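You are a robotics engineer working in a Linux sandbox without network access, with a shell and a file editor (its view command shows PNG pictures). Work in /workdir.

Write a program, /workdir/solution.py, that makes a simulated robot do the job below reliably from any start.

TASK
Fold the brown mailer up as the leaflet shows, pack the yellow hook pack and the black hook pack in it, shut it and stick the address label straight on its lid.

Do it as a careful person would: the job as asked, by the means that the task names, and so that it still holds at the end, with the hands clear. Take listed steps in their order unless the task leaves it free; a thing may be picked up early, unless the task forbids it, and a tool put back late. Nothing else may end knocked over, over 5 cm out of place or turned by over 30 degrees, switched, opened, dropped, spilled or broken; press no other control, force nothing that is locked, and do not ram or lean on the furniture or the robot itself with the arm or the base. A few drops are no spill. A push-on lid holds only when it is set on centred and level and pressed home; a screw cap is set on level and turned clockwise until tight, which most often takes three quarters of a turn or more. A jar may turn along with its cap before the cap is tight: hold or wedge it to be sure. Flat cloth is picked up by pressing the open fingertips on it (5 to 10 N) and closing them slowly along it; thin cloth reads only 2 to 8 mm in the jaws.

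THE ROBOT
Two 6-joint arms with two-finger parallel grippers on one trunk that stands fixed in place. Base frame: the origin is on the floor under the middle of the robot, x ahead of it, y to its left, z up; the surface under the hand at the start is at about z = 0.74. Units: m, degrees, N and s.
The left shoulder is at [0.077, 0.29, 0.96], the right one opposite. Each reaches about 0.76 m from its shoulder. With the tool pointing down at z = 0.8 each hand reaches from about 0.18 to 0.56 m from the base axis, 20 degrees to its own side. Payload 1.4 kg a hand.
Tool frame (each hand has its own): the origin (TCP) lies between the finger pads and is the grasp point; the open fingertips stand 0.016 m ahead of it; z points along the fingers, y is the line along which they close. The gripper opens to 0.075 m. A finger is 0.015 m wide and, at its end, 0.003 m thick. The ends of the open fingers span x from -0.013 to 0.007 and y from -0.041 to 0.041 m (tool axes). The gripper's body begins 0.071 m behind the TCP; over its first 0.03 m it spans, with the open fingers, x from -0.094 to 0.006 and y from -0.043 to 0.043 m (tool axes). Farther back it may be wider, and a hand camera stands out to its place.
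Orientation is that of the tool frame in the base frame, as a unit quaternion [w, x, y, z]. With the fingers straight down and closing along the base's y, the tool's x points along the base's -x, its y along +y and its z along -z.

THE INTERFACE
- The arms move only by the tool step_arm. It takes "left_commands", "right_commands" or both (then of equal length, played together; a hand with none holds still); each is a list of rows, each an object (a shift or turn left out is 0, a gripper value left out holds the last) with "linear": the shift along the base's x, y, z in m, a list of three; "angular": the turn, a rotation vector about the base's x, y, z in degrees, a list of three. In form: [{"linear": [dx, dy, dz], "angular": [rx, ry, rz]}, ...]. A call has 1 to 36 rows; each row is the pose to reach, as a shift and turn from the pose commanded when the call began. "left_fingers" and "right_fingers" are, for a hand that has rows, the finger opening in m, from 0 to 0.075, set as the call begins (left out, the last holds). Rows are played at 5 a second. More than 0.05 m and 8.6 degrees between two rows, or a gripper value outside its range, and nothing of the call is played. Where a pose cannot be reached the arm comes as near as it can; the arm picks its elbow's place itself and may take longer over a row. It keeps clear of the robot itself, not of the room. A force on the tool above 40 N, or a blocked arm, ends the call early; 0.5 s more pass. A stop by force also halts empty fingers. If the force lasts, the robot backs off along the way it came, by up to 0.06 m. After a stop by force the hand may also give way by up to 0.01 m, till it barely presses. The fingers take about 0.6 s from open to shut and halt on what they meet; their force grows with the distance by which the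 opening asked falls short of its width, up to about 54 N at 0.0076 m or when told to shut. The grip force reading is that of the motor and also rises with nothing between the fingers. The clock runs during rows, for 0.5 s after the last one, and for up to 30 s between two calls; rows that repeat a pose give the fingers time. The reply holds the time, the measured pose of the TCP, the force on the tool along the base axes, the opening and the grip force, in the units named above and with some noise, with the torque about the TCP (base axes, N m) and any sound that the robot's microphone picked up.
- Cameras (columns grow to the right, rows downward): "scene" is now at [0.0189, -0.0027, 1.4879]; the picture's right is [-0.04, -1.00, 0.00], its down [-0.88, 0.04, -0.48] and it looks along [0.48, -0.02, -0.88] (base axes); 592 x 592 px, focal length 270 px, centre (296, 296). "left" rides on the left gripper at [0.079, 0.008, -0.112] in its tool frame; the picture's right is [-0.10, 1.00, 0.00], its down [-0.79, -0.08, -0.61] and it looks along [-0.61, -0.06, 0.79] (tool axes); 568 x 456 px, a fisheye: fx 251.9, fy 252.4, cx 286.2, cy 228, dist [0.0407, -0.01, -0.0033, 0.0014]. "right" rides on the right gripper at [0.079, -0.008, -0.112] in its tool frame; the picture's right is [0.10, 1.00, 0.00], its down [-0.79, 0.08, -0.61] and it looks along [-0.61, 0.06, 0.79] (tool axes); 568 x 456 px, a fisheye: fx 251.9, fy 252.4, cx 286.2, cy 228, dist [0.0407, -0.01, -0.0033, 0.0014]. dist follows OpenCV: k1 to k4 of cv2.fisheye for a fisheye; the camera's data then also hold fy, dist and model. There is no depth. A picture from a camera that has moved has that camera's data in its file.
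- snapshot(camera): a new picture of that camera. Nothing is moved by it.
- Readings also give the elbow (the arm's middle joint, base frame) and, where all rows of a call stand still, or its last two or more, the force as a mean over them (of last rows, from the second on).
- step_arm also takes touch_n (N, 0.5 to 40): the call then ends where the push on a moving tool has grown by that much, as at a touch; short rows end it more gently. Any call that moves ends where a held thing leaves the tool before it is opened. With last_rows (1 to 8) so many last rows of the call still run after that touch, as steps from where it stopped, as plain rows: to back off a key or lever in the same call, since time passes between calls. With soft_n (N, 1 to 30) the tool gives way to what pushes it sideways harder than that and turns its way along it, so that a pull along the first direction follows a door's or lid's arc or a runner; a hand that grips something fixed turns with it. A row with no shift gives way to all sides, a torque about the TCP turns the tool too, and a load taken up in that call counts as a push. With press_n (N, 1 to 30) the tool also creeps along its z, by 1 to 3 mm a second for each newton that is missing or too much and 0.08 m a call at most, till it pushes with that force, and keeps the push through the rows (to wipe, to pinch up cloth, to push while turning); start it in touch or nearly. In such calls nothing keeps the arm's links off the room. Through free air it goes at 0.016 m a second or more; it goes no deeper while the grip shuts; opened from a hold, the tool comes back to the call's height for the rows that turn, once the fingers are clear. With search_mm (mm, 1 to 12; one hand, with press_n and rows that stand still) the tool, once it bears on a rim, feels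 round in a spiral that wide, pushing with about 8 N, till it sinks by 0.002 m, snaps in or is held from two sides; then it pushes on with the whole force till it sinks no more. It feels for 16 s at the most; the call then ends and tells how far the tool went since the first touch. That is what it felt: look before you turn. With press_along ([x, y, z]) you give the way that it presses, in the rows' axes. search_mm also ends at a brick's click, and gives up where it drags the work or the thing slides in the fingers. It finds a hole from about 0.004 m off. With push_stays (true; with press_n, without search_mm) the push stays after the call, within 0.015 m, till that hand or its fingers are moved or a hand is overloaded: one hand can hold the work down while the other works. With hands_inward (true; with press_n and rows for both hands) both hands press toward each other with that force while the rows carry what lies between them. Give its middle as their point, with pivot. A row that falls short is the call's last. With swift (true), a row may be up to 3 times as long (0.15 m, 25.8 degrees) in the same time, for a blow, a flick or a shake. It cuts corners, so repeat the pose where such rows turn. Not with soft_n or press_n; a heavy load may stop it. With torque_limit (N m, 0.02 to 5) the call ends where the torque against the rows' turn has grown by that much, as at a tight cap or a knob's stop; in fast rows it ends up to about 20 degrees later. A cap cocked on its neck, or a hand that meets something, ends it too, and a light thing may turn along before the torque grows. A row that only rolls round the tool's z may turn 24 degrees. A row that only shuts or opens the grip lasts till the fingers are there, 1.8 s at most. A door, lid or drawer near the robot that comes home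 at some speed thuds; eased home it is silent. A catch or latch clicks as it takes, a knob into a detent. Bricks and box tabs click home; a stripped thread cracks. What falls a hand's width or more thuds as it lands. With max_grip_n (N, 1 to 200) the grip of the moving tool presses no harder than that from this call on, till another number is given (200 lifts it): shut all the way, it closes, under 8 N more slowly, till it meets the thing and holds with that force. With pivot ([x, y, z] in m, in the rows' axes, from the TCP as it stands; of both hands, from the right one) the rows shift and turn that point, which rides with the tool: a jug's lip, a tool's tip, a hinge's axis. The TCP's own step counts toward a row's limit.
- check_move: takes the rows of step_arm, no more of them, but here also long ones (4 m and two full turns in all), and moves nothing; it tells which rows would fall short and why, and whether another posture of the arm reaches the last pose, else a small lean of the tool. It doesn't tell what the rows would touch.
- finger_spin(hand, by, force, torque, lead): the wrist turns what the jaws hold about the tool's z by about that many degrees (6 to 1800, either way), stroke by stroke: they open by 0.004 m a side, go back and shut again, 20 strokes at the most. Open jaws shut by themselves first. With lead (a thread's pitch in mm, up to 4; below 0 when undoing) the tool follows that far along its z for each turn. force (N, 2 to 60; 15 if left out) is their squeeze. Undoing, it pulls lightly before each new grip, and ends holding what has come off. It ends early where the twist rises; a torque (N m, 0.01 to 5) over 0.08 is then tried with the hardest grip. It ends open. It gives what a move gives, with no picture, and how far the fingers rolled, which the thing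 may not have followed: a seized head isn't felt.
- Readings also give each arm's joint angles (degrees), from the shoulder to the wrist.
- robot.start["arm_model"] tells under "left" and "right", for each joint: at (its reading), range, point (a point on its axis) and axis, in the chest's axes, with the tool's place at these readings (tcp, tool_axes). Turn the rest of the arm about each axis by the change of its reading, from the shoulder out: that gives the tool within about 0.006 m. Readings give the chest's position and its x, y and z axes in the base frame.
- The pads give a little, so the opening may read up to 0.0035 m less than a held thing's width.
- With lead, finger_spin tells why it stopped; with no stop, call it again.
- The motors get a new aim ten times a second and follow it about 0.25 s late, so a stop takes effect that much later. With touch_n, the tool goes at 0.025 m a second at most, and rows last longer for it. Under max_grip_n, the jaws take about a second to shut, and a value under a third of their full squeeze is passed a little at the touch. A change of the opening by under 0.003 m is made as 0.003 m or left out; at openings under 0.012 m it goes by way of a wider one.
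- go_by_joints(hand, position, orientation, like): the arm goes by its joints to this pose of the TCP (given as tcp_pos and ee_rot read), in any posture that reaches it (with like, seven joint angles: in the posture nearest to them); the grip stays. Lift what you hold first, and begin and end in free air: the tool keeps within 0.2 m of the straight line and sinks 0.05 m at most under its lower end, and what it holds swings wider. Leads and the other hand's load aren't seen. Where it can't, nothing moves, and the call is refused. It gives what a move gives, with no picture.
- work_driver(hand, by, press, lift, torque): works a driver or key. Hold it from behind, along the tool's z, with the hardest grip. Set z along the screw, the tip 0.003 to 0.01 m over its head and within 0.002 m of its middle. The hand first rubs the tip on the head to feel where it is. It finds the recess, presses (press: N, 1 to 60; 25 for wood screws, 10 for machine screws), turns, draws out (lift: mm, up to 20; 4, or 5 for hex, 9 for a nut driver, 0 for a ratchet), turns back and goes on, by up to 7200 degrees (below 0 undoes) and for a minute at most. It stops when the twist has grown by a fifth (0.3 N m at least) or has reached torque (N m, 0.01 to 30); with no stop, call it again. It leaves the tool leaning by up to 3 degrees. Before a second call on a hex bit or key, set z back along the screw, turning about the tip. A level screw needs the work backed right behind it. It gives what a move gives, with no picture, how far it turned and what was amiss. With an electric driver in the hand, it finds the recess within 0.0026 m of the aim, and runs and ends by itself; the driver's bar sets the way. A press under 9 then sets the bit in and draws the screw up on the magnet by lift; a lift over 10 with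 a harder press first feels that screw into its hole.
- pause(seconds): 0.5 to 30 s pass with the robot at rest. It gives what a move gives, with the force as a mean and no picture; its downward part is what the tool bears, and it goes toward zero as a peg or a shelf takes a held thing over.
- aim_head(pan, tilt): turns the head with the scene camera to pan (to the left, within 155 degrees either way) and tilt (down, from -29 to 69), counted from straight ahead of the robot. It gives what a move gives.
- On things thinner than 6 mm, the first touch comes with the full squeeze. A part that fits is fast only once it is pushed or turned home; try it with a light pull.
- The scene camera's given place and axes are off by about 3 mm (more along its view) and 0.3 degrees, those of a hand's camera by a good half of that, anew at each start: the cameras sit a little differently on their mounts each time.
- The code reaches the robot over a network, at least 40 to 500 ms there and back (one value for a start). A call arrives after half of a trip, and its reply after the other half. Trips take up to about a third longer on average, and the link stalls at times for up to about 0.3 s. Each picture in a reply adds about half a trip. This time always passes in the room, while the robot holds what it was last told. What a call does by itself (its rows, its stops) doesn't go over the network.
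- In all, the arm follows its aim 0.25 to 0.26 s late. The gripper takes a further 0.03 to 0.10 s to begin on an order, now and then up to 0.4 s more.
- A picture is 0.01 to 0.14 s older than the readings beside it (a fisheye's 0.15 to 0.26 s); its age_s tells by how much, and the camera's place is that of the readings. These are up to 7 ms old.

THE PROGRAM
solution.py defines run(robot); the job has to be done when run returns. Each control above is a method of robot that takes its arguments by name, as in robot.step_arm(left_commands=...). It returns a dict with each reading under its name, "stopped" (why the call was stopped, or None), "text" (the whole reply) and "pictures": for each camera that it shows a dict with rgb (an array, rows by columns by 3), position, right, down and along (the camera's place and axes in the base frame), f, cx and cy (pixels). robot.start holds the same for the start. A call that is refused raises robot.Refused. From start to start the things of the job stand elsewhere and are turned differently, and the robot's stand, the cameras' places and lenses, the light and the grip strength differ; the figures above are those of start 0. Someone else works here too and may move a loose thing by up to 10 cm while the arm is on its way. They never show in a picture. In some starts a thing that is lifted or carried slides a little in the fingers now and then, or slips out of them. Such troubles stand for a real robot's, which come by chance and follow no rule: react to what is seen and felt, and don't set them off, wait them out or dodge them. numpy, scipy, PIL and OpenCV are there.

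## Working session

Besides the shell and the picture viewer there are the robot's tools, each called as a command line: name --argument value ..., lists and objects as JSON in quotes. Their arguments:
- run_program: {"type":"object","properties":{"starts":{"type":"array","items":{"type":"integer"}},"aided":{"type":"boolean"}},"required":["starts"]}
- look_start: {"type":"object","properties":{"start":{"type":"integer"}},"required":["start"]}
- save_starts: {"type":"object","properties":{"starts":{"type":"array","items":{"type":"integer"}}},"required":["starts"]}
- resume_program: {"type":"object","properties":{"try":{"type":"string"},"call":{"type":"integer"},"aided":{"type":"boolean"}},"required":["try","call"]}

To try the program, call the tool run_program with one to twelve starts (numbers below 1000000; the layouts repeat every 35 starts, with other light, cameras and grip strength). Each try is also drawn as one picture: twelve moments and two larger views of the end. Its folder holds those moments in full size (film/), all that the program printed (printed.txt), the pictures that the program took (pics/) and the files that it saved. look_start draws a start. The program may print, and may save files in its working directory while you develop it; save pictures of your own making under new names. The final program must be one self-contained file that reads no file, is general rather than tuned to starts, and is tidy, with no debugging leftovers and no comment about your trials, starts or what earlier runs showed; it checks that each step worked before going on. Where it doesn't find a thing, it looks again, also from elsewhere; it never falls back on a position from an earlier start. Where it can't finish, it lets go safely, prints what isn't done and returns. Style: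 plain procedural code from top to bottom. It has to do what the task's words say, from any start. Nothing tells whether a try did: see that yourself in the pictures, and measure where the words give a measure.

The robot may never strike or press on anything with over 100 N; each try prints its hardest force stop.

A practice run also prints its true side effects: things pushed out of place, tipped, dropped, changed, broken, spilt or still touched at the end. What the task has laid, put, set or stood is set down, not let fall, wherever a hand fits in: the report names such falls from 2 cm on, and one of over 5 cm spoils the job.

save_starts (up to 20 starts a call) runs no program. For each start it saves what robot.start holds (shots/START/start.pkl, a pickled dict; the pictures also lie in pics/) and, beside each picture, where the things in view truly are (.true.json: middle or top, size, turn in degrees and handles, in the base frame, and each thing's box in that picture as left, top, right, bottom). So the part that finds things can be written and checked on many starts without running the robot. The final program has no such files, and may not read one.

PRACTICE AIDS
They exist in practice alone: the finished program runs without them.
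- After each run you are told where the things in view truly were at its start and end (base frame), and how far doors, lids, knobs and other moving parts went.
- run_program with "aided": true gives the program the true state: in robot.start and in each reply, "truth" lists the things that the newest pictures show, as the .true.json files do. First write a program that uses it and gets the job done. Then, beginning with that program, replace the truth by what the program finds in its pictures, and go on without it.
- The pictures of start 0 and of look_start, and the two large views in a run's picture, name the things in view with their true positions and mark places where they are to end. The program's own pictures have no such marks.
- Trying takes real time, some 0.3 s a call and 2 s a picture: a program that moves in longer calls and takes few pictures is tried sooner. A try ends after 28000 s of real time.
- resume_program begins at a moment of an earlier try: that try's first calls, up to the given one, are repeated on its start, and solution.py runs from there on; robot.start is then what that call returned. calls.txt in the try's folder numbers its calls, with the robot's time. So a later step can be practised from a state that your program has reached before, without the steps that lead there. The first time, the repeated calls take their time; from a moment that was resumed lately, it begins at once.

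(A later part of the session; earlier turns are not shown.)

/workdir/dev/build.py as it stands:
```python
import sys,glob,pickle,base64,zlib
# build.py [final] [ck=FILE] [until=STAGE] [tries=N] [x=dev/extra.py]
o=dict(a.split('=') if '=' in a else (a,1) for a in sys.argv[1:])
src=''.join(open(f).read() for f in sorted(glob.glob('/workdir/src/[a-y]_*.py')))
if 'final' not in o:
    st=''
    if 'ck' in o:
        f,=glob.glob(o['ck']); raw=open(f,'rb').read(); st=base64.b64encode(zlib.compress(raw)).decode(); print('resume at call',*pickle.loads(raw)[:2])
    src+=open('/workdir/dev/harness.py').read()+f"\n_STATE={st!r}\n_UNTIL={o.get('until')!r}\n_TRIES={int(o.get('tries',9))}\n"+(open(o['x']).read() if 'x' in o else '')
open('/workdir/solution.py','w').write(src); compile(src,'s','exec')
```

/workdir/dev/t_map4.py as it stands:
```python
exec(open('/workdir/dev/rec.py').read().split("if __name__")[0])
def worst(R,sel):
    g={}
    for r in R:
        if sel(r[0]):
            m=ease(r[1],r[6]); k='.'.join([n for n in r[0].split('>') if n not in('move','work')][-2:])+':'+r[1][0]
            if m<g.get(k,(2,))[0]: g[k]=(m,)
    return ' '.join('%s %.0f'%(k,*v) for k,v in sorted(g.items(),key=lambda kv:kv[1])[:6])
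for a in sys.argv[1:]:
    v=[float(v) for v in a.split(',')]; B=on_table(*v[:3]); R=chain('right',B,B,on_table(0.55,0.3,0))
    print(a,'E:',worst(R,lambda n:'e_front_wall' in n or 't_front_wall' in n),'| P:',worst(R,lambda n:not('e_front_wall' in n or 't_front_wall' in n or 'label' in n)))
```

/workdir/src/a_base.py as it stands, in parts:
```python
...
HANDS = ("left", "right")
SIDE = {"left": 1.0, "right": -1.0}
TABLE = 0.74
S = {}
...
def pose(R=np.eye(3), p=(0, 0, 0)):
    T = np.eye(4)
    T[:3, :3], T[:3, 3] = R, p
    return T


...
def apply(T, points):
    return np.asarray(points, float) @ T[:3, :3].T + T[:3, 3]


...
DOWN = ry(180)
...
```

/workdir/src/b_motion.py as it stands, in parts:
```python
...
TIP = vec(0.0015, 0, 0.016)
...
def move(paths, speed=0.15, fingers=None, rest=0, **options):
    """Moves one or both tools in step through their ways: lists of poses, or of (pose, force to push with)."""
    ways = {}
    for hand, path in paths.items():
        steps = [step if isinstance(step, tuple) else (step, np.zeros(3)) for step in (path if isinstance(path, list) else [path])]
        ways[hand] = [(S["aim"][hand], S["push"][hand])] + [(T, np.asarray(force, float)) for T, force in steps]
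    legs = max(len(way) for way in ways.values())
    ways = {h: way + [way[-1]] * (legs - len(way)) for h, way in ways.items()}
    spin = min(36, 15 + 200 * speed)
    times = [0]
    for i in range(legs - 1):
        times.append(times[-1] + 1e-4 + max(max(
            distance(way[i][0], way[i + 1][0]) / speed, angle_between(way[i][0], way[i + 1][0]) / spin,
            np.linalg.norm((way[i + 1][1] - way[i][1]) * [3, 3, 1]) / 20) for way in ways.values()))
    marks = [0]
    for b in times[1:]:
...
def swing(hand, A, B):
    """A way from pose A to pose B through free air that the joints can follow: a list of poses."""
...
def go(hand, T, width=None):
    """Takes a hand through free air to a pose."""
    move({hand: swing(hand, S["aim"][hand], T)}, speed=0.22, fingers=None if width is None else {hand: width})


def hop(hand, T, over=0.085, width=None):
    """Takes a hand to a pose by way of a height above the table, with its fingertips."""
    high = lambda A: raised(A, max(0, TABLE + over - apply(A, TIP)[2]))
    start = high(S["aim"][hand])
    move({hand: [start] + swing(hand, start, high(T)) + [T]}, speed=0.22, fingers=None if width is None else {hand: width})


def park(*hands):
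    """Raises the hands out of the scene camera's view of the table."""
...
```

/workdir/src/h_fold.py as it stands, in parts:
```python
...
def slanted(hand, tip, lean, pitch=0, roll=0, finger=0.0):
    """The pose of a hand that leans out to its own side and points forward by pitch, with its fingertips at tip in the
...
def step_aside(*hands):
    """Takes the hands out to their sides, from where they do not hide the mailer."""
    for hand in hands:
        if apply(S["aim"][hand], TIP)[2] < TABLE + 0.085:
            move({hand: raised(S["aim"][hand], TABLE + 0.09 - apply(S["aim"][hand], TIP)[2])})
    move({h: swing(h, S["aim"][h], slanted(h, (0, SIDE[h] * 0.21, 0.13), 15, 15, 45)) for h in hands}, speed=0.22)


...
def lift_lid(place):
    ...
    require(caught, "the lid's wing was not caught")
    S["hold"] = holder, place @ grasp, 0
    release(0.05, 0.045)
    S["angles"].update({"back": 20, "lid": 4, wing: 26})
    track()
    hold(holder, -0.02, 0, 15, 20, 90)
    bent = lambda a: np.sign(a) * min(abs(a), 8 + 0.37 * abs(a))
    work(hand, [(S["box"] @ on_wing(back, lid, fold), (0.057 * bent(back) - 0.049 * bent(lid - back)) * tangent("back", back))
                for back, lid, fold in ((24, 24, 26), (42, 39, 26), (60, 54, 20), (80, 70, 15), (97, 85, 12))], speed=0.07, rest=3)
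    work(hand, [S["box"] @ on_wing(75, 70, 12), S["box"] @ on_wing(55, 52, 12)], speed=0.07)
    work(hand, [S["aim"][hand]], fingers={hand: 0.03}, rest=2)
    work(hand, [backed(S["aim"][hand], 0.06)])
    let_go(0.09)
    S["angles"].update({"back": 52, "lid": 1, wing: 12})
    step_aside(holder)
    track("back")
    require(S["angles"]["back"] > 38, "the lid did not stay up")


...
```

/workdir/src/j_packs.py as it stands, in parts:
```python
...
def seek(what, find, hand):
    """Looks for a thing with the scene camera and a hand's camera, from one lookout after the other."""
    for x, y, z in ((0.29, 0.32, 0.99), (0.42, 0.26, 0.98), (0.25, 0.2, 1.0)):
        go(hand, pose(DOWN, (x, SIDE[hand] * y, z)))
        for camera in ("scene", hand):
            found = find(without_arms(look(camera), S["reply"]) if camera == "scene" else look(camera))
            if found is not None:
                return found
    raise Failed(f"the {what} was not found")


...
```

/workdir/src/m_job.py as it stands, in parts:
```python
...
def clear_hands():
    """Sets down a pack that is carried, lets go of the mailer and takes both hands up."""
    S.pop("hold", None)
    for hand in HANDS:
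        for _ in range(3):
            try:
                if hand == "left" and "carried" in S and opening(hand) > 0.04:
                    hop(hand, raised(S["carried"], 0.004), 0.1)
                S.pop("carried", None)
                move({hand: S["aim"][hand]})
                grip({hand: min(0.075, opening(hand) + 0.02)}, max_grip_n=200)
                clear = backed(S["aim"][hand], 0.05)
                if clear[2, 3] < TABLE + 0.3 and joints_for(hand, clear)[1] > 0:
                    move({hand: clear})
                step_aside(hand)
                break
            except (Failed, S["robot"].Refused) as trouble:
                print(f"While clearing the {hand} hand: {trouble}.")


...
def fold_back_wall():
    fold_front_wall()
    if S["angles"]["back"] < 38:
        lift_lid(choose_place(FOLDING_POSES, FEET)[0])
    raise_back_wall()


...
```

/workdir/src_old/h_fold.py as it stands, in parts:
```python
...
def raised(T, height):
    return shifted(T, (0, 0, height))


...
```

View /workdir/dev/m.png

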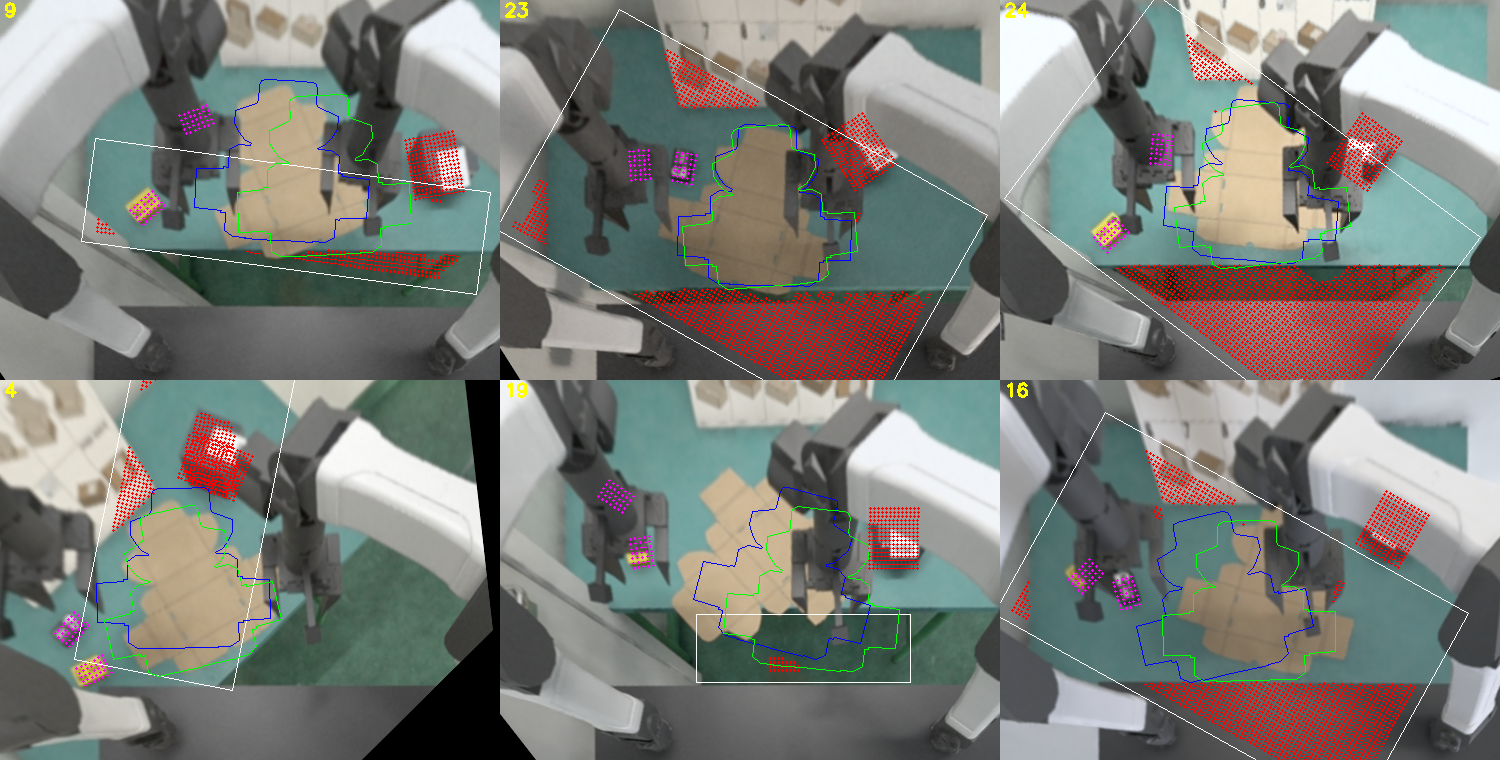

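```bash
cd /workdir; python3 - <<'EOF'
def sub(f,a,b):
    s=open(f).read(); assert s.count(a)==1,(f,a,s.count(a)); open(f,'w').write(s.replace(a,b))
f='src/h_fold.py'
sub(f,"(80, 70, 15), (97, 85, 12))]","(80, 70, 15), (97, 85, 12), (110, 96, 10))]")
sub(f,'''[S["box"] @ on_wing(75, 70, 12), S["box"] @ on_wing(55, 52, 12)]''','''[S["box"] @ on_wing(80, 75, 12), S["box"] @ on_wing(57, 55, 12)]''')
sub(f,'S["angles"]["back"] > 38','S["angles"]["back"] > 32')
sub(f,'''    for hand in hands:
        if apply(S["aim"][hand], TIP)[2] < TABLE + 0.085:
            move({hand: raised(S["aim"][hand], TABLE + 0.09 - apply(S["aim"][hand], TIP)[2])})
    move({h: swing(h, S["aim"][h], slanted(h, (0, SIDE[h] * 0.21, 0.13), 15, 15, 45)) for h in hands}, speed=0.22)
''','''    ways = {}
    for hand in hands:
        up = at_least(S["aim"][hand], 0.09)
        ways[hand] = [up] + swing(hand, up, slanted(hand, (0, SIDE[hand] * 0.21, 0.13), 15, 15, 45))
    move(ways, speed=0.22)
''')
f='src/b_motion.py'
sub(f,'''def hop(hand, T, over=0.085, width=None):
    """Takes a hand to a pose by way of a height above the table, with its fingertips."""
    high = lambda A: raised(A, max(0, TABLE + over - apply(A, TIP)[2]))
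    start = high(S["aim"][hand])
    move({hand: [start] + swing(hand, start, high(T)) + [T]}, speed=0.22, fingers=None if width is None else {hand: width})
''','''def at_least(T, height):
    """The pose, raised if need be till the fingertips are this high above the table."""
    return raised(T, max(0, TABLE + height - apply(T, TIP)[2]))


def hop(hand, T, over=0.085, width=None):
    """Takes a hand to a pose by way of a height above the table."""
    start = at_least(S["aim"][hand], over)
    move({hand: [start] + swing(hand, start, at_least(T, over)) + [T]}, speed=0.22, fingers=None if width is None else {hand: width})
''')
f='src/m_job.py'
sub(f,"                step_aside(hand)\n","                move({hand: at_least(S[\"aim\"][hand], 0.1)})\n                park(hand)\n")
sub(f,'S["angles"]["back"] < 38','S["angles"]["back"] < 32')
f='src/j_packs.py'
sub(f,'''    for x, y, z in ((0.29, 0.32, 0.99), (0.42, 0.26, 0.98), (0.25, 0.2, 1.0)):
        go(hand, pose(DOWN, (x, SIDE[hand] * y, z)))
        for camera in ("scene", hand):
''','''    for x, y in ((None, None), (0.29, 0.32), (0.42, 0.26), (0.25, 0.2)):
        park(*HANDS) if x is None else go(hand, pose(DOWN, (x, SIDE[hand] * y, 1)))
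        for camera in ("scene", hand):
''')
EOF
python3 dev/t_map4.py 0.335,0,0 0.38,0,0 0.42,0,0;  python3 dev/build.py tries=1
```

```text
0.335,0,0 E: lift_front_wall:r -7 lift_front_wall.flick:r -2 | P: lift_lid:l 1 hold_front_wall.pinch:r 2
0.38,0,0 E:  | P: 
0.42,0,0 E:  | P: lift_lid:l -21 lift_lid.hop:l -19 shut_lid:l -15
```

run_program --starts '[0,2,4,9,12,16,19,21,24,31]' --aided true

```text
start 0: the program ran to its end; ended at 197 s after 86 calls; force stops 0; side effects: sample box front is still touched; picture: runs/065_start0/film.png
truly, at the start (base frame, m): brown mailer middle [0.391, 0.018, 0.741], turned -100.0 degrees; hook pack middle [0.32, 0.259, 0.749], turned -74.0 degrees; brown mailer inside top [0.395, 0.017, 0.743], turned -100.0 degrees; hook pack middle [0.467, 0.33, 0.749], turned 12.0 degrees; address label middle [0.5, -0.372, 0.815], turned -109.0 degrees; brown mailer right front ear middle [0.287, -0.075, 0.741], turned to -0.0 degrees (shut 90.0, open 0.0); brown mailer right outer wall middle [0.37, -0.099, 0.741], turned to -0.0 degrees (shut 90.0, open 0.0); brown mailer right wall top middle [0.364, -0.133, 0.741], turned to 0.0 degrees (shut 90.0, open 0.0); brown mailer right inner wall middle [0.358, -0.165, 0.741], turned to 0.0 degrees (shut 90.0, open 0.0); brown mailer front wall middle [0.306, 0.033, 0.741], turned to 0.0 degrees (shut 90.0, open 0.0); brown mailer right back ear middle [0.456, -0.106, 0.741], turned to 0.0 degrees (shut 90.0, open 0.0); brown mailer left front ear middle [0.327, 0.141, 0.741], turned to -0.0 degrees (shut 90.0, open 0.0); brown mailer back wall middle [0.477, 0.002, 0.741], turned to -0.0 degrees (shut 90.0, open 0.0); brown mailer left outer wall middle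 [0.413, 0.135, 0.741], turned to -0.0 degrees (shut 90.0, open 0.0); brown mailer left wall top middle [0.419, 0.168, 0.741], turned to 0.0 degrees (shut 90.0, open 0.0); brown mailer left inner wall middle [0.425, 0.201, 0.741], turned to 0.0 degrees (shut 90.0, open 0.0)
truly, at the end (base frame, m): brown mailer middle [0.387, -0.011, 0.742], turned -91.0 degrees; hook pack middle [0.32, 0.259, 0.749], turned -74.0 degrees; brown mailer inside top [0.391, -0.011, 0.743], turned -91.0 degrees; hook pack middle [0.467, 0.33, 0.749], turned 12.0 degrees; address label middle [0.5, -0.372, 0.815], turned -109.0 degrees; brown mailer front wall middle [0.317, -0.01, 0.769], turned to 64.9 degrees (shut 90.0, open 0.0); brown mailer left lid wing middle [0.561, 0.086, 0.742], turned to 1.1 degrees (shut 90.0, open 0.0); brown mailer right front ear middle [0.326, -0.118, 0.773], turned to 25.0 degrees (shut 90.0, open 0.0); brown mailer left back ear middle [0.474, 0.098, 0.742], turned to 0.9 degrees (shut 90.0, open 0.0); brown mailer lid middle [0.559, -0.013, 0.742], turned to 0.4 degrees (shut 90.0, open 0.0); brown mailer right outer wall middle [0.385, -0.13, 0.743], turned to 0.1 degrees (shut 90.0, open 0.0); brown mailer back wall middle [0.474, -0.012, 0.742], turned to -0.0 degrees (shut 90.0, open 0.0); brown mailer left front ear middle [0.319, 0.1, 0.768], turned to 0.0 degrees (shut 90.0, open 0.0); brown mailer right wall top middle [0.385, -0.164, 0.743], turned to 0.1 degrees (shut 90.0, open 0.0); brown mailer left outer wall middle [0.388, 0.108, 0.742], turned to 0.8 degrees (shut 90.0, open 0.0); brown mailer tuck flap middle [0.641, -0.014, 0.743], turned to 0.1 degrees (shut 90.0, open 0.0)
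truly, parts that move: brown mailer right front ear turns from 90 (shut) to 0 (open) degrees: -0 at the start, -0 to 48.6 on the way, 25 at the end; brown mailer right outer wall turns from 90 (shut) to 0 (open) degrees: -0 at the start, -0 to 0.1 on the way, 0.1 at the end; brown mailer right wall top turns from 90 (shut) to 0 (open) degrees: 0 at the start, 0 to 0.1 on the way, 0.1 at the end; brown mailer right inner wall turns from 90 (shut) to 0 (open) degrees: 0 at the start, 0 to 0 on the way, -0 at the end; brown mailer front wall turns from 90 (shut) to 0 (open) degrees: 0 at the start, 0 to 95.4 on the way, 64.9 at the end; brown mailer right back ear turns from 90 (shut) to 0 (open) degrees: 0 at the start, 0 to 0 on the way, 0 at the end; brown mailer left front ear turns from 90 (shut) to 0 (open) degrees: -0 at the start, -0 to -0 on the way, 0 at the end; brown mailer back wall turns from 90 (shut) to 0 (open) degrees: -0 at the start, -0 to 0.4 on the way, -0 at the end
[85] fold_back_wall F=65 rfe=25 lbe=1 lo=1 lw=1
Failed("the lid's wing was not caught")
calls 86 t=196 F=65 rfe=25 lbe=1 lo=1 lw=1

start 2: the program ran to its end; ended at 210 s after 86 calls; force stops 0; side effects: sample box front is still touched; picture: runs/065_start2/film.png
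truly, at the start (base frame, m): brown mailer middle [0.365, 0.083, 0.741], turned -81.0 degrees; hook pack middle [0.601, 0.335, 0.749], turned 17.0 degrees; brown mailer inside top [0.369, 0.084, 0.743], turned -81.0 degrees; hook pack middle [0.483, 0.345, 0.749], turned -138.0 degrees; address label middle [0.52, -0.214, 0.815], turned -106.0 degrees; brown mailer right front ear middle [0.297, -0.039, 0.741], turned to -0.0 degrees (shut 90.0, open 0.0); brown mailer left inner wall middle [0.336, 0.267, 0.741], turned to 0.0 degrees (shut 90.0, open 0.0); brown mailer left wall top middle [0.341, 0.234, 0.741], turned to 0.0 degrees (shut 90.0, open 0.0); brown mailer front wall middle [0.279, 0.07, 0.741], turned to 0.0 degrees (shut 90.0, open 0.0); brown mailer right outer wall middle [0.383, -0.034, 0.741], turned to -0.0 degrees (shut 90.0, open 0.0); brown mailer left outer wall middle [0.347, 0.201, 0.741], turned to -0.0 degrees (shut 90.0, open 0.0); brown mailer right wall top middle [0.388, -0.068, 0.741], turned to 0.0 degrees (shut 90.0, open 0.0); brown mailer right inner wall middle [0.393, -0.101, 0.741], turned to 0.0 degrees (shut 90.0, open 0.0); brown mailer left back ear middle [0.433, 0.205, 0.741], turned to 0.0 degrees (shut 90.0, open 0.0); brown mailer left front ear middle [0.263, 0.179, 0.741], turned to -0.0 degrees (shut 90.0, open 0.0); brown mailer right back ear middle [0.466, -0.012, 0.741], turned to 0.0 degrees (shut 90.0, open 0.0)
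truly, at the end (base frame, m): brown mailer middle [0.354, 0.018, 0.742], turned -91.0 degrees; hook pack middle [0.601, 0.335, 0.749], turned 17.0 degrees; brown mailer inside top [0.358, 0.018, 0.743], turned -91.0 degrees; hook pack middle [0.483, 0.345, 0.749], turned -138.0 degrees; address label middle [0.52, -0.214, 0.815], turned -106.0 degrees; brown mailer front wall middle [0.285, 0.019, 0.769], turned to 65.6 degrees (shut 90.0, open 0.0); brown mailer left lid wing middle [0.529, 0.113, 0.742], turned to 1.4 degrees (shut 90.0, open 0.0); brown mailer right front ear middle [0.292, -0.088, 0.772], turned to 24.7 degrees (shut 90.0, open 0.0); brown mailer left back ear middle [0.442, 0.126, 0.742], turned to 0.4 degrees (shut 90.0, open 0.0); brown mailer lid middle [0.526, 0.014, 0.742], turned to 0.4 degrees (shut 90.0, open 0.0); brown mailer right outer wall middle [0.351, -0.101, 0.742], turned to 0.2 degrees (shut 90.0, open 0.0); brown mailer back wall middle [0.441, 0.016, 0.742], turned to -0.0 degrees (shut 90.0, open 0.0); brown mailer right wall top middle [0.35, -0.135, 0.742], turned to 0.1 degrees (shut 90.0, open 0.0); brown mailer left front ear middle [0.288, 0.129, 0.768], turned to -0.0 degrees (shut 90.0, open 0.0); brown mailer tuck flap middle [0.608, 0.012, 0.742], turned to 0.1 degrees (shut 90.0, open 0.0); brown mailer left outer wall middle [0.356, 0.137, 0.742], turned to 0.4 degrees (shut 90.0, open 0.0)
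truly, parts that move: brown mailer right front ear turns from 90 (shut) to 0 (open) degrees: -0 at the start, -0 to 48.2 on the way, 24.7 at the end; brown mailer left inner wall turns from 90 (shut) to 0 (open) degrees: 0 at the start, -0.1 to 0 on the way, -0.1 at the end; brown mailer left wall top turns from 90 (shut) to 0 (open) degrees: 0 at the start, 0 to 0.1 on the way, 0 at the end; brown mailer front wall turns from 90 (shut) to 0 (open) degrees: 0 at the start, 0 to 95.6 on the way, 65.6 at the end; brown mailer right outer wall turns from 90 (shut) to 0 (open) degrees: -0 at the start, -0 to 0.2 on the way, 0.2 at the end; brown mailer left outer wall turns from 90 (shut) to 0 (open) degrees: -0 at the start, -0 to 0.4 on the way, 0.4 at the end; brown mailer right wall top turns from 90 (shut) to 0 (open) degrees: 0 at the start, 0 to 0.1 on the way, 0.1 at the end; brown mailer right inner wall turns from 90 (shut) to 0 (open) degrees: 0 at the start, 0 to 0 on the way, -0 at the end
[85] fold_back_wall F=66 rfe=25 lw=1
Failed("the lid's wing was not caught")
calls 86 t=209 F=66 rfe=25 lw=1

start 4: the program ran to its end; ended at 238 s after 96 calls; force stops 0; side effects: sample box front is still touched; picture: runs/065_start4/film.png
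truly, at the start (base frame, m): brown mailer middle [0.382, 0.228, 0.741], turned -59.0 degrees; hook pack middle [0.224, 0.516, 0.749], turned -63.0 degrees; brown mailer inside top [0.386, 0.231, 0.743], turned -59.0 degrees; hook pack middle [0.327, 0.571, 0.749], turned 138.0 degrees; address label middle [0.713, 0.163, 0.815], turned -23.0 degrees; brown mailer right front ear middle [0.365, 0.09, 0.741], turned to -0.0 degrees (shut 90.0, open 0.0); brown mailer front wall middle [0.308, 0.184, 0.741], turned to 0.0 degrees (shut 90.0, open 0.0); brown mailer left inner wall middle [0.287, 0.389, 0.741], turned to 0.0 degrees (shut 90.0, open 0.0); brown mailer left wall top middle [0.304, 0.36, 0.741], turned to 0.0 degrees (shut 90.0, open 0.0); brown mailer right outer wall middle [0.443, 0.126, 0.741], turned to -0.0 degrees (shut 90.0, open 0.0); brown mailer right wall top middle [0.46, 0.097, 0.741], turned to 0.0 degrees (shut 90.0, open 0.0); brown mailer left outer wall middle [0.322, 0.331, 0.741], turned to -0.0 degrees (shut 90.0, open 0.0); brown mailer right inner wall middle [0.477, 0.068, 0.741], turned to 0.0 degrees (shut 90.0, open 0.0); brown mailer left front ear middle [0.253, 0.279, 0.741], turned to -0.0 degrees (shut 90.0, open 0.0); brown mailer left back ear middle [0.4, 0.367, 0.741], turned to 0.0 degrees (shut 90.0, open 0.0); brown mailer right back ear middle [0.512, 0.178, 0.741], turned to 0.0 degrees (shut 90.0, open 0.0)
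truly, at the end (base frame, m): brown mailer middle [0.368, 0.163, 0.742], turned -76.0 degrees; hook pack middle [0.224, 0.516, 0.749], turned -63.0 degrees; brown mailer inside top [0.371, 0.164, 0.743], turned -76.0 degrees; hook pack middle [0.327, 0.571, 0.749], turned 138.0 degrees; address label middle [0.713, 0.163, 0.815], turned -23.0 degrees; brown mailer front wall middle [0.301, 0.146, 0.769], turned to 66.2 degrees (shut 90.0, open 0.0); brown mailer left lid wing middle [0.511, 0.302, 0.743], turned to 1.2 degrees (shut 90.0, open 0.0); brown mailer right front ear middle [0.338, 0.044, 0.773], turned to 25.2 degrees (shut 90.0, open 0.0); brown mailer lid middle [0.535, 0.206, 0.743], turned to 0.4 degrees (shut 90.0, open 0.0); brown mailer left back ear middle [0.423, 0.291, 0.742], turned to 1.2 degrees (shut 90.0, open 0.0); brown mailer right outer wall middle [0.397, 0.048, 0.742], turned to -0.4 degrees (shut 90.0, open 0.0); brown mailer tuck flap middle [0.614, 0.226, 0.744], turned to -0.0 degrees (shut 90.0, open 0.0); brown mailer back wall middle [0.452, 0.185, 0.742], turned to 0.4 degrees (shut 90.0, open 0.0); brown mailer right wall top middle [0.405, 0.015, 0.742], turned to 0.2 degrees (shut 90.0, open 0.0); brown mailer left front ear middle [0.274, 0.253, 0.768], turned to 0.0 degrees (shut 90.0, open 0.0); brown mailer right inner wall middle [0.414, -0.017, 0.742], turned to -0.0 degrees (shut 90.0, open 0.0)
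truly, parts that move: brown mailer right front ear turns from 90 (shut) to 0 (open) degrees: -0 at the start, -0 to 48.1 on the way, 25.2 at the end; brown mailer front wall turns from 90 (shut) to 0 (open) degrees: 0 at the start, 0 to 95.4 on the way, 66.2 at the end; brown mailer left inner wall turns from 90 (shut) to 0 (open) degrees: 0 at the start, 0 to 0 on the way, -0 at the end; brown mailer left wall top turns from 90 (shut) to 0 (open) degrees: 0 at the start, 0 to 0.2 on the way, 0.2 at the end; brown mailer right outer wall turns from 90 (shut) to 0 (open) degrees: -0 at the start, -0.4 to 0.1 on the way, -0.4 at the end; brown mailer right wall top turns from 90 (shut) to 0 (open) degrees: 0 at the start, 0 to 0.2 on the way, 0.2 at the end; brown mailer left outer wall turns from 90 (shut) to 0 (open) degrees: -0 at the start, -0 to 0.1 on the way, 0.1 at the end; brown mailer right inner wall turns from 90 (shut) to 0 (open) degrees: 0 at the start, 0 to 0 on the way, -0 at the end
[95] fold_back_wall F=66 rfe=25 lbe=1 lw=1
Failed("the lid's wing was not caught")
calls 96 t=237 F=66 rfe=25 lbe=1 lw=1

start 9: the program ran to its end; ended at 222 s after 86 calls; force stops 0; side effects: sample box front is still touched; picture: runs/065_start9/film.png
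truly, at the start (base frame, m): brown mailer middle [0.455, -0.007, 0.741], turned -69.0 degrees; hook pack middle [0.431, 0.382, 0.749], turned -49.0 degrees; brown mailer inside top [0.459, -0.005, 0.743], turned -69.0 degrees; hook pack middle [0.652, 0.26, 0.749], turned -69.0 degrees; address label middle [0.483, -0.344, 0.815], turned -80.0 degrees; brown mailer front wall middle [0.374, -0.038, 0.741], turned to 0.0 degrees (shut 90.0, open 0.0); brown mailer right front ear middle [0.416, -0.14, 0.741], turned to -0.0 degrees (shut 90.0, open 0.0); brown mailer left inner wall middle [0.387, 0.167, 0.741], turned to 0.0 degrees (shut 90.0, open 0.0); brown mailer left front ear middle [0.335, 0.064, 0.741], turned to -0.0 degrees (shut 90.0, open 0.0); brown mailer left wall top middle [0.399, 0.136, 0.741], turned to 0.0 degrees (shut 90.0, open 0.0); brown mailer left outer wall middle [0.412, 0.104, 0.741], turned to -0.0 degrees (shut 90.0, open 0.0); brown mailer right outer wall middle [0.499, -0.117, 0.741], turned to -0.0 degrees (shut 90.0, open 0.0); brown mailer right wall top middle [0.511, -0.149, 0.741], turned to 0.0 degrees (shut 90.0, open 0.0); brown mailer right inner wall middle [0.523, -0.18, 0.741], turned to 0.0 degrees (shut 90.0, open 0.0); brown mailer left back ear middle [0.495, 0.127, 0.741], turned to 0.0 degrees (shut 90.0, open 0.0); brown mailer back wall middle [0.536, 0.025, 0.741], turned to -0.0 degrees (shut 90.0, open 0.0)
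truly, at the end (base frame, m): brown mailer middle [0.393, 0.01, 0.742], turned -90.0 degrees; hook pack middle [0.431, 0.382, 0.749], turned -49.0 degrees; brown mailer inside top [0.397, 0.01, 0.744], turned -90.0 degrees; hook pack middle [0.652, 0.26, 0.749], turned -69.0 degrees; address label middle [0.483, -0.344, 0.815], turned -80.0 degrees; brown mailer front wall middle [0.324, 0.01, 0.769], turned to 65.1 degrees (shut 90.0, open 0.0); brown mailer left lid wing middle [0.566, 0.109, 0.743], turned to 1.3 degrees (shut 90.0, open 0.0); brown mailer right front ear middle [0.333, -0.098, 0.772], turned to 24.9 degrees (shut 90.0, open 0.0); brown mailer left back ear middle [0.479, 0.12, 0.743], turned to 0.1 degrees (shut 90.0, open 0.0); brown mailer lid middle [0.565, 0.01, 0.742], turned to 0.3 degrees (shut 90.0, open 0.0); brown mailer right outer wall middle [0.393, -0.109, 0.742], turned to 0.3 degrees (shut 90.0, open 0.0); brown mailer back wall middle [0.48, 0.01, 0.742], turned to -0.0 degrees (shut 90.0, open 0.0); brown mailer left front ear middle [0.324, 0.12, 0.769], turned to 0.0 degrees (shut 90.0, open 0.0); brown mailer right wall top middle [0.393, -0.143, 0.742], turned to 0.1 degrees (shut 90.0, open 0.0); brown mailer tuck flap middle [0.647, 0.01, 0.743], turned to 0.1 degrees (shut 90.0, open 0.0); brown mailer left outer wall middle [0.393, 0.129, 0.743], turned to 0.1 degrees (shut 90.0, open 0.0)
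truly, parts that move: brown mailer front wall turns from 90 (shut) to 0 (open) degrees: 0 at the start, 0 to 95.6 on the way, 65.1 at the end; brown mailer right front ear turns from 90 (shut) to 0 (open) degrees: -0 at the start, -0 to 48.4 on the way, 24.9 at the end; brown mailer left inner wall turns from 90 (shut) to 0 (open) degrees: 0 at the start, 0 to 0 on the way, -0 at the end; brown mailer left front ear turns from 90 (shut) to 0 (open) degrees: -0 at the start, -0 to -0 on the way, 0 at the end; brown mailer left wall top turns from 90 (shut) to 0 (open) degrees: 0 at the start, 0 to 0.1 on the way, 0.1 at the end; brown mailer left outer wall turns from 90 (shut) to 0 (open) degrees: -0 at the start, -0 to 0.3 on the way, 0.1 at the end; brown mailer right outer wall turns from 90 (shut) to 0 (open) degrees: -0 at the start, -0 to 0.3 on the way, 0.3 at the end; brown mailer right wall top turns from 90 (shut) to 0 (open) degrees: 0 at the start, 0 to 0.2 on the way, 0.1 at the end
[85] fold_back_wall F=65 rfe=25 lw=1
Failed("the lid's wing was not caught")
calls 86 t=221 F=65 rfe=25 lw=1

start 12: the program ran to its end; ended at 203 s after 86 calls; force stops 0; side effects: sample box front is still touched; picture: runs/065_start12/film.png
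truly, at the start (base frame, m): brown mailer middle [0.339, 0.091, 0.741], turned -107.0 degrees; hook pack middle [0.424, 0.48, 0.749], turned -37.0 degrees; brown mailer inside top [0.343, 0.09, 0.743], turned -107.0 degrees; hook pack middle [0.628, 0.285, 0.749], turned 89.0 degrees; address label middle [0.459, -0.292, 0.815], turned -115.0 degrees; brown mailer right wall top middle [0.295, -0.056, 0.741], turned to 0.0 degrees (shut 90.0, open 0.0); brown mailer right inner wall middle [0.286, -0.088, 0.741], turned to 0.0 degrees (shut 90.0, open 0.0); brown mailer right outer wall middle [0.305, -0.023, 0.741], turned to -0.0 degrees (shut 90.0, open 0.0); brown mailer right front ear middle [0.225, 0.01, 0.741], turned to -0.0 degrees (shut 90.0, open 0.0); brown mailer right back ear middle [0.39, -0.039, 0.741], turned to 0.0 degrees (shut 90.0, open 0.0); brown mailer front wall middle [0.256, 0.116, 0.741], turned to 0.0 degrees (shut 90.0, open 0.0); brown mailer left front ear middle [0.288, 0.221, 0.741], turned to -0.0 degrees (shut 90.0, open 0.0); brown mailer left wall top middle [0.382, 0.237, 0.741], turned to 0.0 degrees (shut 90.0, open 0.0); brown mailer left outer wall middle [0.373, 0.205, 0.741], turned to -0.0 degrees (shut 90.0, open 0.0); brown mailer left inner wall middle [0.392, 0.269, 0.741], turned to 0.0 degrees (shut 90.0, open 0.0); brown mailer back wall middle [0.422, 0.066, 0.741], turned to -0.0 degrees (shut 90.0, open 0.0)
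truly, at the end (base frame, m): brown mailer middle [0.356, 0.044, 0.742], turned -89.0 degrees; hook pack middle [0.424, 0.48, 0.749], turned -37.0 degrees; brown mailer inside top [0.36, 0.044, 0.744], turned -89.0 degrees; hook pack middle [0.628, 0.285, 0.749], turned 89.0 degrees; address label middle [0.459, -0.292, 0.815], turned -115.0 degrees; brown mailer front wall middle [0.287, 0.043, 0.77], turned to 65.6 degrees (shut 90.0, open 0.0); brown mailer left lid wing middle [0.528, 0.146, 0.742], turned to 1.3 degrees (shut 90.0, open 0.0); brown mailer right front ear middle [0.299, -0.064, 0.774], turned to 24.5 degrees (shut 90.0, open 0.0); brown mailer left back ear middle [0.44, 0.155, 0.742], turned to 0.7 degrees (shut 90.0, open 0.0); brown mailer lid middle [0.529, 0.047, 0.743], turned to 0.4 degrees (shut 90.0, open 0.0); brown mailer right outer wall middle [0.358, -0.075, 0.743], turned to 0.1 degrees (shut 90.0, open 0.0); brown mailer back wall middle [0.443, 0.045, 0.742], turned to -0.0 degrees (shut 90.0, open 0.0); brown mailer left front ear middle [0.286, 0.153, 0.768], turned to 0.0 degrees (shut 90.0, open 0.0); brown mailer right wall top middle [0.359, -0.109, 0.744], turned to 0.0 degrees (shut 90.0, open 0.0); brown mailer tuck flap middle [0.61, 0.048, 0.743], turned to 0.1 degrees (shut 90.0, open 0.0); brown mailer left outer wall middle [0.354, 0.163, 0.742], turned to 0.7 degrees (shut 90.0, open 0.0)
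truly, parts that move: brown mailer right wall top turns from 90 (shut) to 0 (open) degrees: 0 at the start, 0 to 0 on the way, 0 at the end; brown mailer right inner wall turns from 90 (shut) to 0 (open) degrees: 0 at the start, 0 to 0 on the way, -0 at the end; brown mailer right outer wall turns from 90 (shut) to 0 (open) degrees: -0 at the start, -0 to 0.1 on the way, 0.1 at the end; brown mailer right front ear turns from 90 (shut) to 0 (open) degrees: -0 at the start, -0 to 48.3 on the way, 24.5 at the end; brown mailer right back ear turns from 90 (shut) to 0 (open) degrees: 0 at the start, 0 to 0 on the way, 0 at the end; brown mailer front wall turns from 90 (shut) to 0 (open) degrees: 0 at the start, 0 to 95.6 on the way, 65.6 at the end; brown mailer left front ear turns from 90 (shut) to 0 (open) degrees: -0 at the start, -0 to -0 on the way, 0 at the end; brown mailer left wall top turns from 90 (shut) to 0 (open) degrees: 0 at the start, 0 to 0 on the way, 0 at the end
[85] fold_back_wall F=66 rfe=24 lbe=1 lo=1 lw=1
Failed("the lid's wing was not caught")
calls 86 t=203 F=66 rfe=24 lbe=1 lo=1 lw=1

start 16: the program ran to its end; ended at 88 s after 45 calls; force stops 1, the hardest at 48 N; side effects: none; picture: runs/065_start16/film.png
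truly, at the start (base frame, m): brown mailer middle [0.349, 0.091, 0.741], turned -104.0 degrees; hook pack middle [0.459, 0.537, 0.749], turned -46.0 degrees; brown mailer inside top [0.353, 0.09, 0.743], turned -104.0 degrees; hook pack middle [0.418, 0.435, 0.749], turned -163.0 degrees; address label middle [0.53, -0.203, 0.815], turned -120.0 degrees; brown mailer right front ear middle [0.239, 0.005, 0.741], turned to -0.0 degrees (shut 90.0, open 0.0); brown mailer right outer wall middle [0.32, -0.025, 0.741], turned to -0.0 degrees (shut 90.0, open 0.0); brown mailer right wall top middle [0.312, -0.058, 0.741], turned to 0.0 degrees (shut 90.0, open 0.0); brown mailer right inner wall middle [0.304, -0.09, 0.741], turned to 0.0 degrees (shut 90.0, open 0.0); brown mailer front wall middle [0.265, 0.111, 0.741], turned to 0.0 degrees (shut 90.0, open 0.0); brown mailer left front ear middle [0.292, 0.218, 0.741], turned to -0.0 degrees (shut 90.0, open 0.0); brown mailer right back ear middle [0.405, -0.037, 0.741], turned to 0.0 degrees (shut 90.0, open 0.0); brown mailer left wall top middle [0.386, 0.239, 0.741], turned to 0.0 degrees (shut 90.0, open 0.0); brown mailer left inner wall middle [0.394, 0.271, 0.741], turned to 0.0 degrees (shut 90.0, open 0.0); brown mailer left outer wall middle [0.377, 0.206, 0.741], turned to -0.0 degrees (shut 90.0, open 0.0); brown mailer back wall middle [0.433, 0.07, 0.741], turned to -0.0 degrees (shut 90.0, open 0.0)
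truly, at the end (base frame, m): brown mailer middle [0.342, 0.042, 0.742], turned -79.0 degrees; hook pack middle [0.459, 0.537, 0.749], turned -46.0 degrees; brown mailer inside top [0.346, 0.042, 0.743], turned -79.0 degrees; hook pack middle [0.418, 0.435, 0.749], turned -163.0 degrees; brown mailer right back ear middle [0.447, -0.05, 0.742], turned to 0.3 degrees (shut 90.0, open 0.0); brown mailer right lid wing middle [0.531, -0.023, 0.742], turned to 0.0 degrees (shut 90.0, open 0.0); brown mailer back wall middle [0.428, 0.058, 0.742], turned to -0.0 degrees (shut 90.0, open 0.0); brown mailer lid middle [0.512, 0.074, 0.742], turned to 0.1 degrees (shut 90.0, open 0.0); brown mailer right outer wall middle [0.365, -0.075, 0.742], turned to 0.0 degrees (shut 90.0, open 0.0); brown mailer right wall top middle [0.371, -0.108, 0.742], turned to 0.2 degrees (shut 90.0, open 0.0); brown mailer right inner wall middle [0.377, -0.141, 0.742], turned to -0.0 degrees (shut 90.0, open 0.0); brown mailer tuck flap middle [0.592, 0.09, 0.742], turned to 0.1 degrees (shut 90.0, open 0.0); brown mailer right front ear middle [0.279, -0.082, 0.742], turned to 0.0 degrees (shut 90.0, open 0.0); brown mailer left lid wing middle [0.494, 0.172, 0.742], turned to 0.0 degrees (shut 90.0, open 0.0); brown mailer left back ear middle [0.406, 0.166, 0.742], turned to 0.0 degrees (shut 90.0, open 0.0); label feeder middle [0.565, -0.223, 0.777], turned -120.0 degrees
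truly, parts that move: brown mailer right front ear turns from 90 (shut) to 0 (open) degrees: -0 at the start, -0 to -0 on the way, 0 at the end; brown mailer right outer wall turns from 90 (shut) to 0 (open) degrees: -0 at the start, -0 to -0 on the way, 0 at the end; brown mailer right wall top turns from 90 (shut) to 0 (open) degrees: 0 at the start, 0 to 0.2 on the way, 0.2 at the end; brown mailer right inner wall turns from 90 (shut) to 0 (open) degrees: 0 at the start, 0 to 0 on the way, -0 at the end; brown mailer front wall turns from 90 (shut) to 0 (open) degrees: 0 at the start, 0 to 0 on the way, 0 at the end; brown mailer left front ear turns from 90 (shut) to 0 (open) degrees: -0 at the start, -0 to -0 on the way, 0 at the end; brown mailer right back ear turns from 90 (shut) to 0 (open) degrees: 0 at the start, 0 to 0.3 on the way, 0.3 at the end; brown mailer left wall top turns from 90 (shut) to 0 (open) degrees: 0 at the start, 0 to 0.2 on the way, 0.2 at the end
[44] fold_front_wall 
Failed('a move was cut short: stopped in row 3 (right hand): the force on the tool passed its limit at 48 N (the readings are from after the stop); the commanded pose is now the measured one')
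calls 45 t=88

start 19: the program ran to its end; ended at 266 s after 111 calls; force stops 0; side effects: sample box front is still touched; sample box left dust is still touched; picture: runs/065_start19/film.png
truly, at the start (base frame, m): brown mailer middle [0.53, 0.067, 0.741], turned 42.0 degrees; hook pack middle [0.52, 0.397, 0.749], turned -172.0 degrees; brown mailer inside top [0.528, 0.07, 0.743], turned 42.0 degrees; hook pack middle [0.66, 0.462, 0.749], turned 56.0 degrees; address label middle [0.5, -0.232, 0.815], turned -91.0 degrees; brown mailer tuck flap middle [0.361, 0.257, 0.741], turned to -0.0 degrees (shut 90.0, open 0.0); brown mailer left inner wall middle [0.392, -0.057, 0.741], turned to 0.0 degrees (shut 90.0, open 0.0); brown mailer lid middle [0.415, 0.196, 0.741], turned to -0.0 degrees (shut 90.0, open 0.0); brown mailer left wall top middle [0.416, -0.035, 0.741], turned to 0.0 degrees (shut 90.0, open 0.0); door lever middle [0.239, 0.514, 1.021], turned to -0.0 degrees (shut 0.0, open 40.0); brown mailer left lid wing middle [0.341, 0.13, 0.741], turned to 0.0 degrees (shut 90.0, open 0.0); brown mailer left back ear middle [0.391, 0.058, 0.741], turned to 0.0 degrees (shut 90.0, open 0.0); brown mailer right lid wing middle [0.489, 0.263, 0.741], turned to 0.0 degrees (shut 90.0, open 0.0); brown mailer left outer wall middle [0.442, -0.012, 0.741], turned to -0.0 degrees (shut 90.0, open 0.0); brown mailer back wall middle [0.472, 0.132, 0.741], turned to -0.0 degrees (shut 90.0, open 0.0); brown mailer left front ear middle [0.506, -0.07, 0.741], turned to -0.0 degrees (shut 90.0, open 0.0)
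truly, at the end (base frame, m): brown mailer middle [0.438, 0.024, 0.822], turned -78.0 degrees; hook pack middle [0.528, 0.408, 0.749], turned -178.0 degrees; brown mailer inside top [0.442, 0.025, 0.823], turned -78.0 degrees; hook pack middle [0.66, 0.462, 0.749], turned 56.0 degrees; address label middle [0.5, -0.232, 0.815], turned -91.0 degrees; brown mailer left lid wing middle [0.585, 0.158, 0.833], turned to 12.4 degrees (shut 90.0, open 0.0); brown mailer front wall middle [0.362, 0.001, 0.848], turned to 31.6 degrees (shut 90.0, open 0.0); brown mailer right front ear middle [0.392, -0.101, 0.83], turned to 25.3 degrees (shut 90.0, open 0.0); brown mailer left back ear middle [0.497, 0.149, 0.837], turned to 0.3 degrees (shut 90.0, open 0.0); brown mailer lid middle [0.604, 0.065, 0.804], turned to 6.0 degrees (shut 90.0, open 0.0); brown mailer right outer wall middle [0.462, -0.088, 0.791], turned to -3.5 degrees (shut 90.0, open 0.0); brown mailer left front ear middle [0.34, 0.105, 0.874], turned to 0.0 degrees (shut 90.0, open 0.0); brown mailer tuck flap middle [0.684, 0.083, 0.802], turned to 0.0 degrees (shut 90.0, open 0.0); brown mailer right wall top middle [0.469, -0.12, 0.781], turned to -5.8 degrees (shut 90.0, open 0.0); brown mailer back wall middle [0.522, 0.046, 0.81], turned to 0.2 degrees (shut 90.0, open 0.0); brown mailer left outer wall middle [0.413, 0.137, 0.85], turned to 0.2 degrees (shut 90.0, open 0.0)
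truly, parts that move: brown mailer tuck flap turns from 90 (shut) to 0 (open) degrees: -0 at the start, -0 to -0 on the way, 0 at the end; brown mailer left inner wall turns from 90 (shut) to 0 (open) degrees: 0 at the start, 0 to 0 on the way, 0 at the end; brown mailer lid turns from 90 (shut) to 0 (open) degrees: -0 at the start, -0 to 6.1 on the way, 6 at the end; brown mailer left wall top turns from 90 (shut) to 0 (open) degrees: 0 at the start, 0 to 0.1 on the way, 0.1 at the end; door lever turns from 0 (shut) to 40 (open) degrees: -0 at the start, -0 to -0 on the way, -0 at the end; brown mailer left lid wing turns from 90 (shut) to 0 (open) degrees: 0 at the start, -3.8 to 12.4 on the way, 12.4 at the end; brown mailer left back ear turns from 90 (shut) to 0 (open) degrees: 0 at the start, 0 to 0.3 on the way, 0.3 at the end; brown mailer right lid wing turns from 90 (shut) to 0 (open) degrees: 0 at the start, 0 to 0.1 on the way, 0.1 at the end
[110] fold_back_wall F=32 Lid=6 rfe=25 ro=-4 rt=-6 lw=12
Failed('the left arm cannot reach its pose')
calls 111 t=266 F=32 Lid=6 rfe=25 ro=-4 rt=-6 lw=12

start 21: the program ran to its end; ended at 214 s after 99 calls; force stops 0; side effects: none; picture: runs/065_start21/film.png
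truly, at the start (base frame, m): brown mailer middle [0.356, -0.037, 0.741], turned -67.0 degrees; hook pack middle [0.572, 0.334, 0.749], turned -75.0 degrees; brown mailer inside top [0.36, -0.035, 0.743], turned -67.0 degrees; hook pack middle [0.373, 0.225, 0.749], turned 40.0 degrees; address label middle [0.483, -0.331, 0.815], turned -60.0 degrees; brown mailer left wall top middle [0.296, 0.104, 0.741], turned to 0.0 degrees (shut 90.0, open 0.0); brown mailer left inner wall middle [0.283, 0.134, 0.741], turned to 0.0 degrees (shut 90.0, open 0.0); brown mailer left outer wall middle [0.309, 0.073, 0.741], turned to -0.0 degrees (shut 90.0, open 0.0); brown mailer left back ear middle [0.392, 0.098, 0.741], turned to 0.0 degrees (shut 90.0, open 0.0); brown mailer front wall middle [0.276, -0.071, 0.741], turned to 0.0 degrees (shut 90.0, open 0.0); brown mailer left front ear middle [0.234, 0.031, 0.741], turned to -0.0 degrees (shut 90.0, open 0.0); brown mailer right front ear middle [0.32, -0.172, 0.741], turned to -0.0 degrees (shut 90.0, open 0.0); brown mailer left lid wing middle [0.476, 0.123, 0.741], turned to 0.0 degrees (shut 90.0, open 0.0); brown mailer back wall middle [0.436, -0.003, 0.741], turned to -0.0 degrees (shut 90.0, open 0.0); brown mailer right outer wall middle [0.403, -0.146, 0.741], turned to -0.0 degrees (shut 90.0, open 0.0); brown mailer right wall top middle [0.416, -0.177, 0.741], turned to 0.0 degrees (shut 90.0, open 0.0)
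truly, at the end (base frame, m): brown mailer middle [0.403, -0.003, 0.773], turned -79.0 degrees; hook pack middle [0.572, 0.334, 0.749], turned -75.0 degrees; brown mailer inside top [0.407, -0.003, 0.772], turned -79.0 degrees; hook pack middle [0.377, 0.229, 0.749], turned 40.0 degrees; address label middle [0.483, -0.331, 0.815], turned -60.0 degrees; brown mailer right front ear middle [0.365, -0.123, 0.829], turned to 1.7 degrees (shut 90.0, open 0.0); brown mailer right inner wall middle [0.441, -0.186, 0.776], turned to 1.0 degrees (shut 90.0, open 0.0); brown mailer left lid wing middle [0.544, 0.126, 0.745], turned to 1.2 degrees (shut 90.0, open 0.0); brown mailer right wall top middle [0.434, -0.153, 0.774], turned to 0.9 degrees (shut 90.0, open 0.0); brown mailer left back ear middle [0.456, 0.119, 0.742], turned to 0.1 degrees (shut 90.0, open 0.0); brown mailer right outer wall middle [0.426, -0.12, 0.773], turned to 1.6 degrees (shut 90.0, open 0.0); brown mailer left wall top middle [0.375, 0.147, 0.776], turned to 1.4 degrees (shut 90.0, open 0.0); brown mailer left inner wall middle [0.37, 0.179, 0.779], turned to 1.5 degrees (shut 90.0, open 0.0); brown mailer left outer wall middle [0.38, 0.113, 0.775], turned to 2.6 degrees (shut 90.0, open 0.0); brown mailer lid middle [0.563, 0.028, 0.744], turned to 2.8 degrees (shut 90.0, open 0.0); label feeder middle [0.518, -0.311, 0.777], turned -60.0 degrees
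truly, parts that move: brown mailer left wall top turns from 90 (shut) to 0 (open) degrees: 0 at the start, 0 to 5.8 on the way, 1.4 at the end; brown mailer left inner wall turns from 90 (shut) to 0 (open) degrees: 0 at the start, 0 to 1.5 on the way, 1.5 at the end; brown mailer left outer wall turns from 90 (shut) to 0 (open) degrees: -0 at the start, -0 to 14.6 on the way, 2.6 at the end; brown mailer left back ear turns from 90 (shut) to 0 (open) degrees: 0 at the start, -1.9 to 0.3 on the way, 0.1 at the end; brown mailer front wall turns from 90 (shut) to 0 (open) degrees: 0 at the start, 0 to 94.1 on the way, 28.1 at the end; brown mailer left front ear turns from 90 (shut) to 0 (open) degrees: -0 at the start, -0 to 48.4 on the way, 24.7 at the end; brown mailer right front ear turns from 90 (shut) to 0 (open) degrees: -0 at the start, -0.3 to 8.7 on the way, 1.7 at the end; brown mailer left lid wing turns from 90 (shut) to 0 (open) degrees: 0 at the start, -1.5 to 12.6 on the way, 1.2 at the end
[98] fold_back_wall Lid=3 rfe=2 lo=3 lt=1 li=2 ro=2 rt=1 ri=1 lw=1
Failed('the lid did not stay up')
calls 99 t=214 Lid=3 rfe=2 lo=3 lt=1 li=2 ro=2 rt=1 ri=1 lw=1

start 24: the program ran to its end; ended at 244 s after 91 calls; force stops 0; side effects: sample box front is still touched; picture: runs/065_start24/film.png
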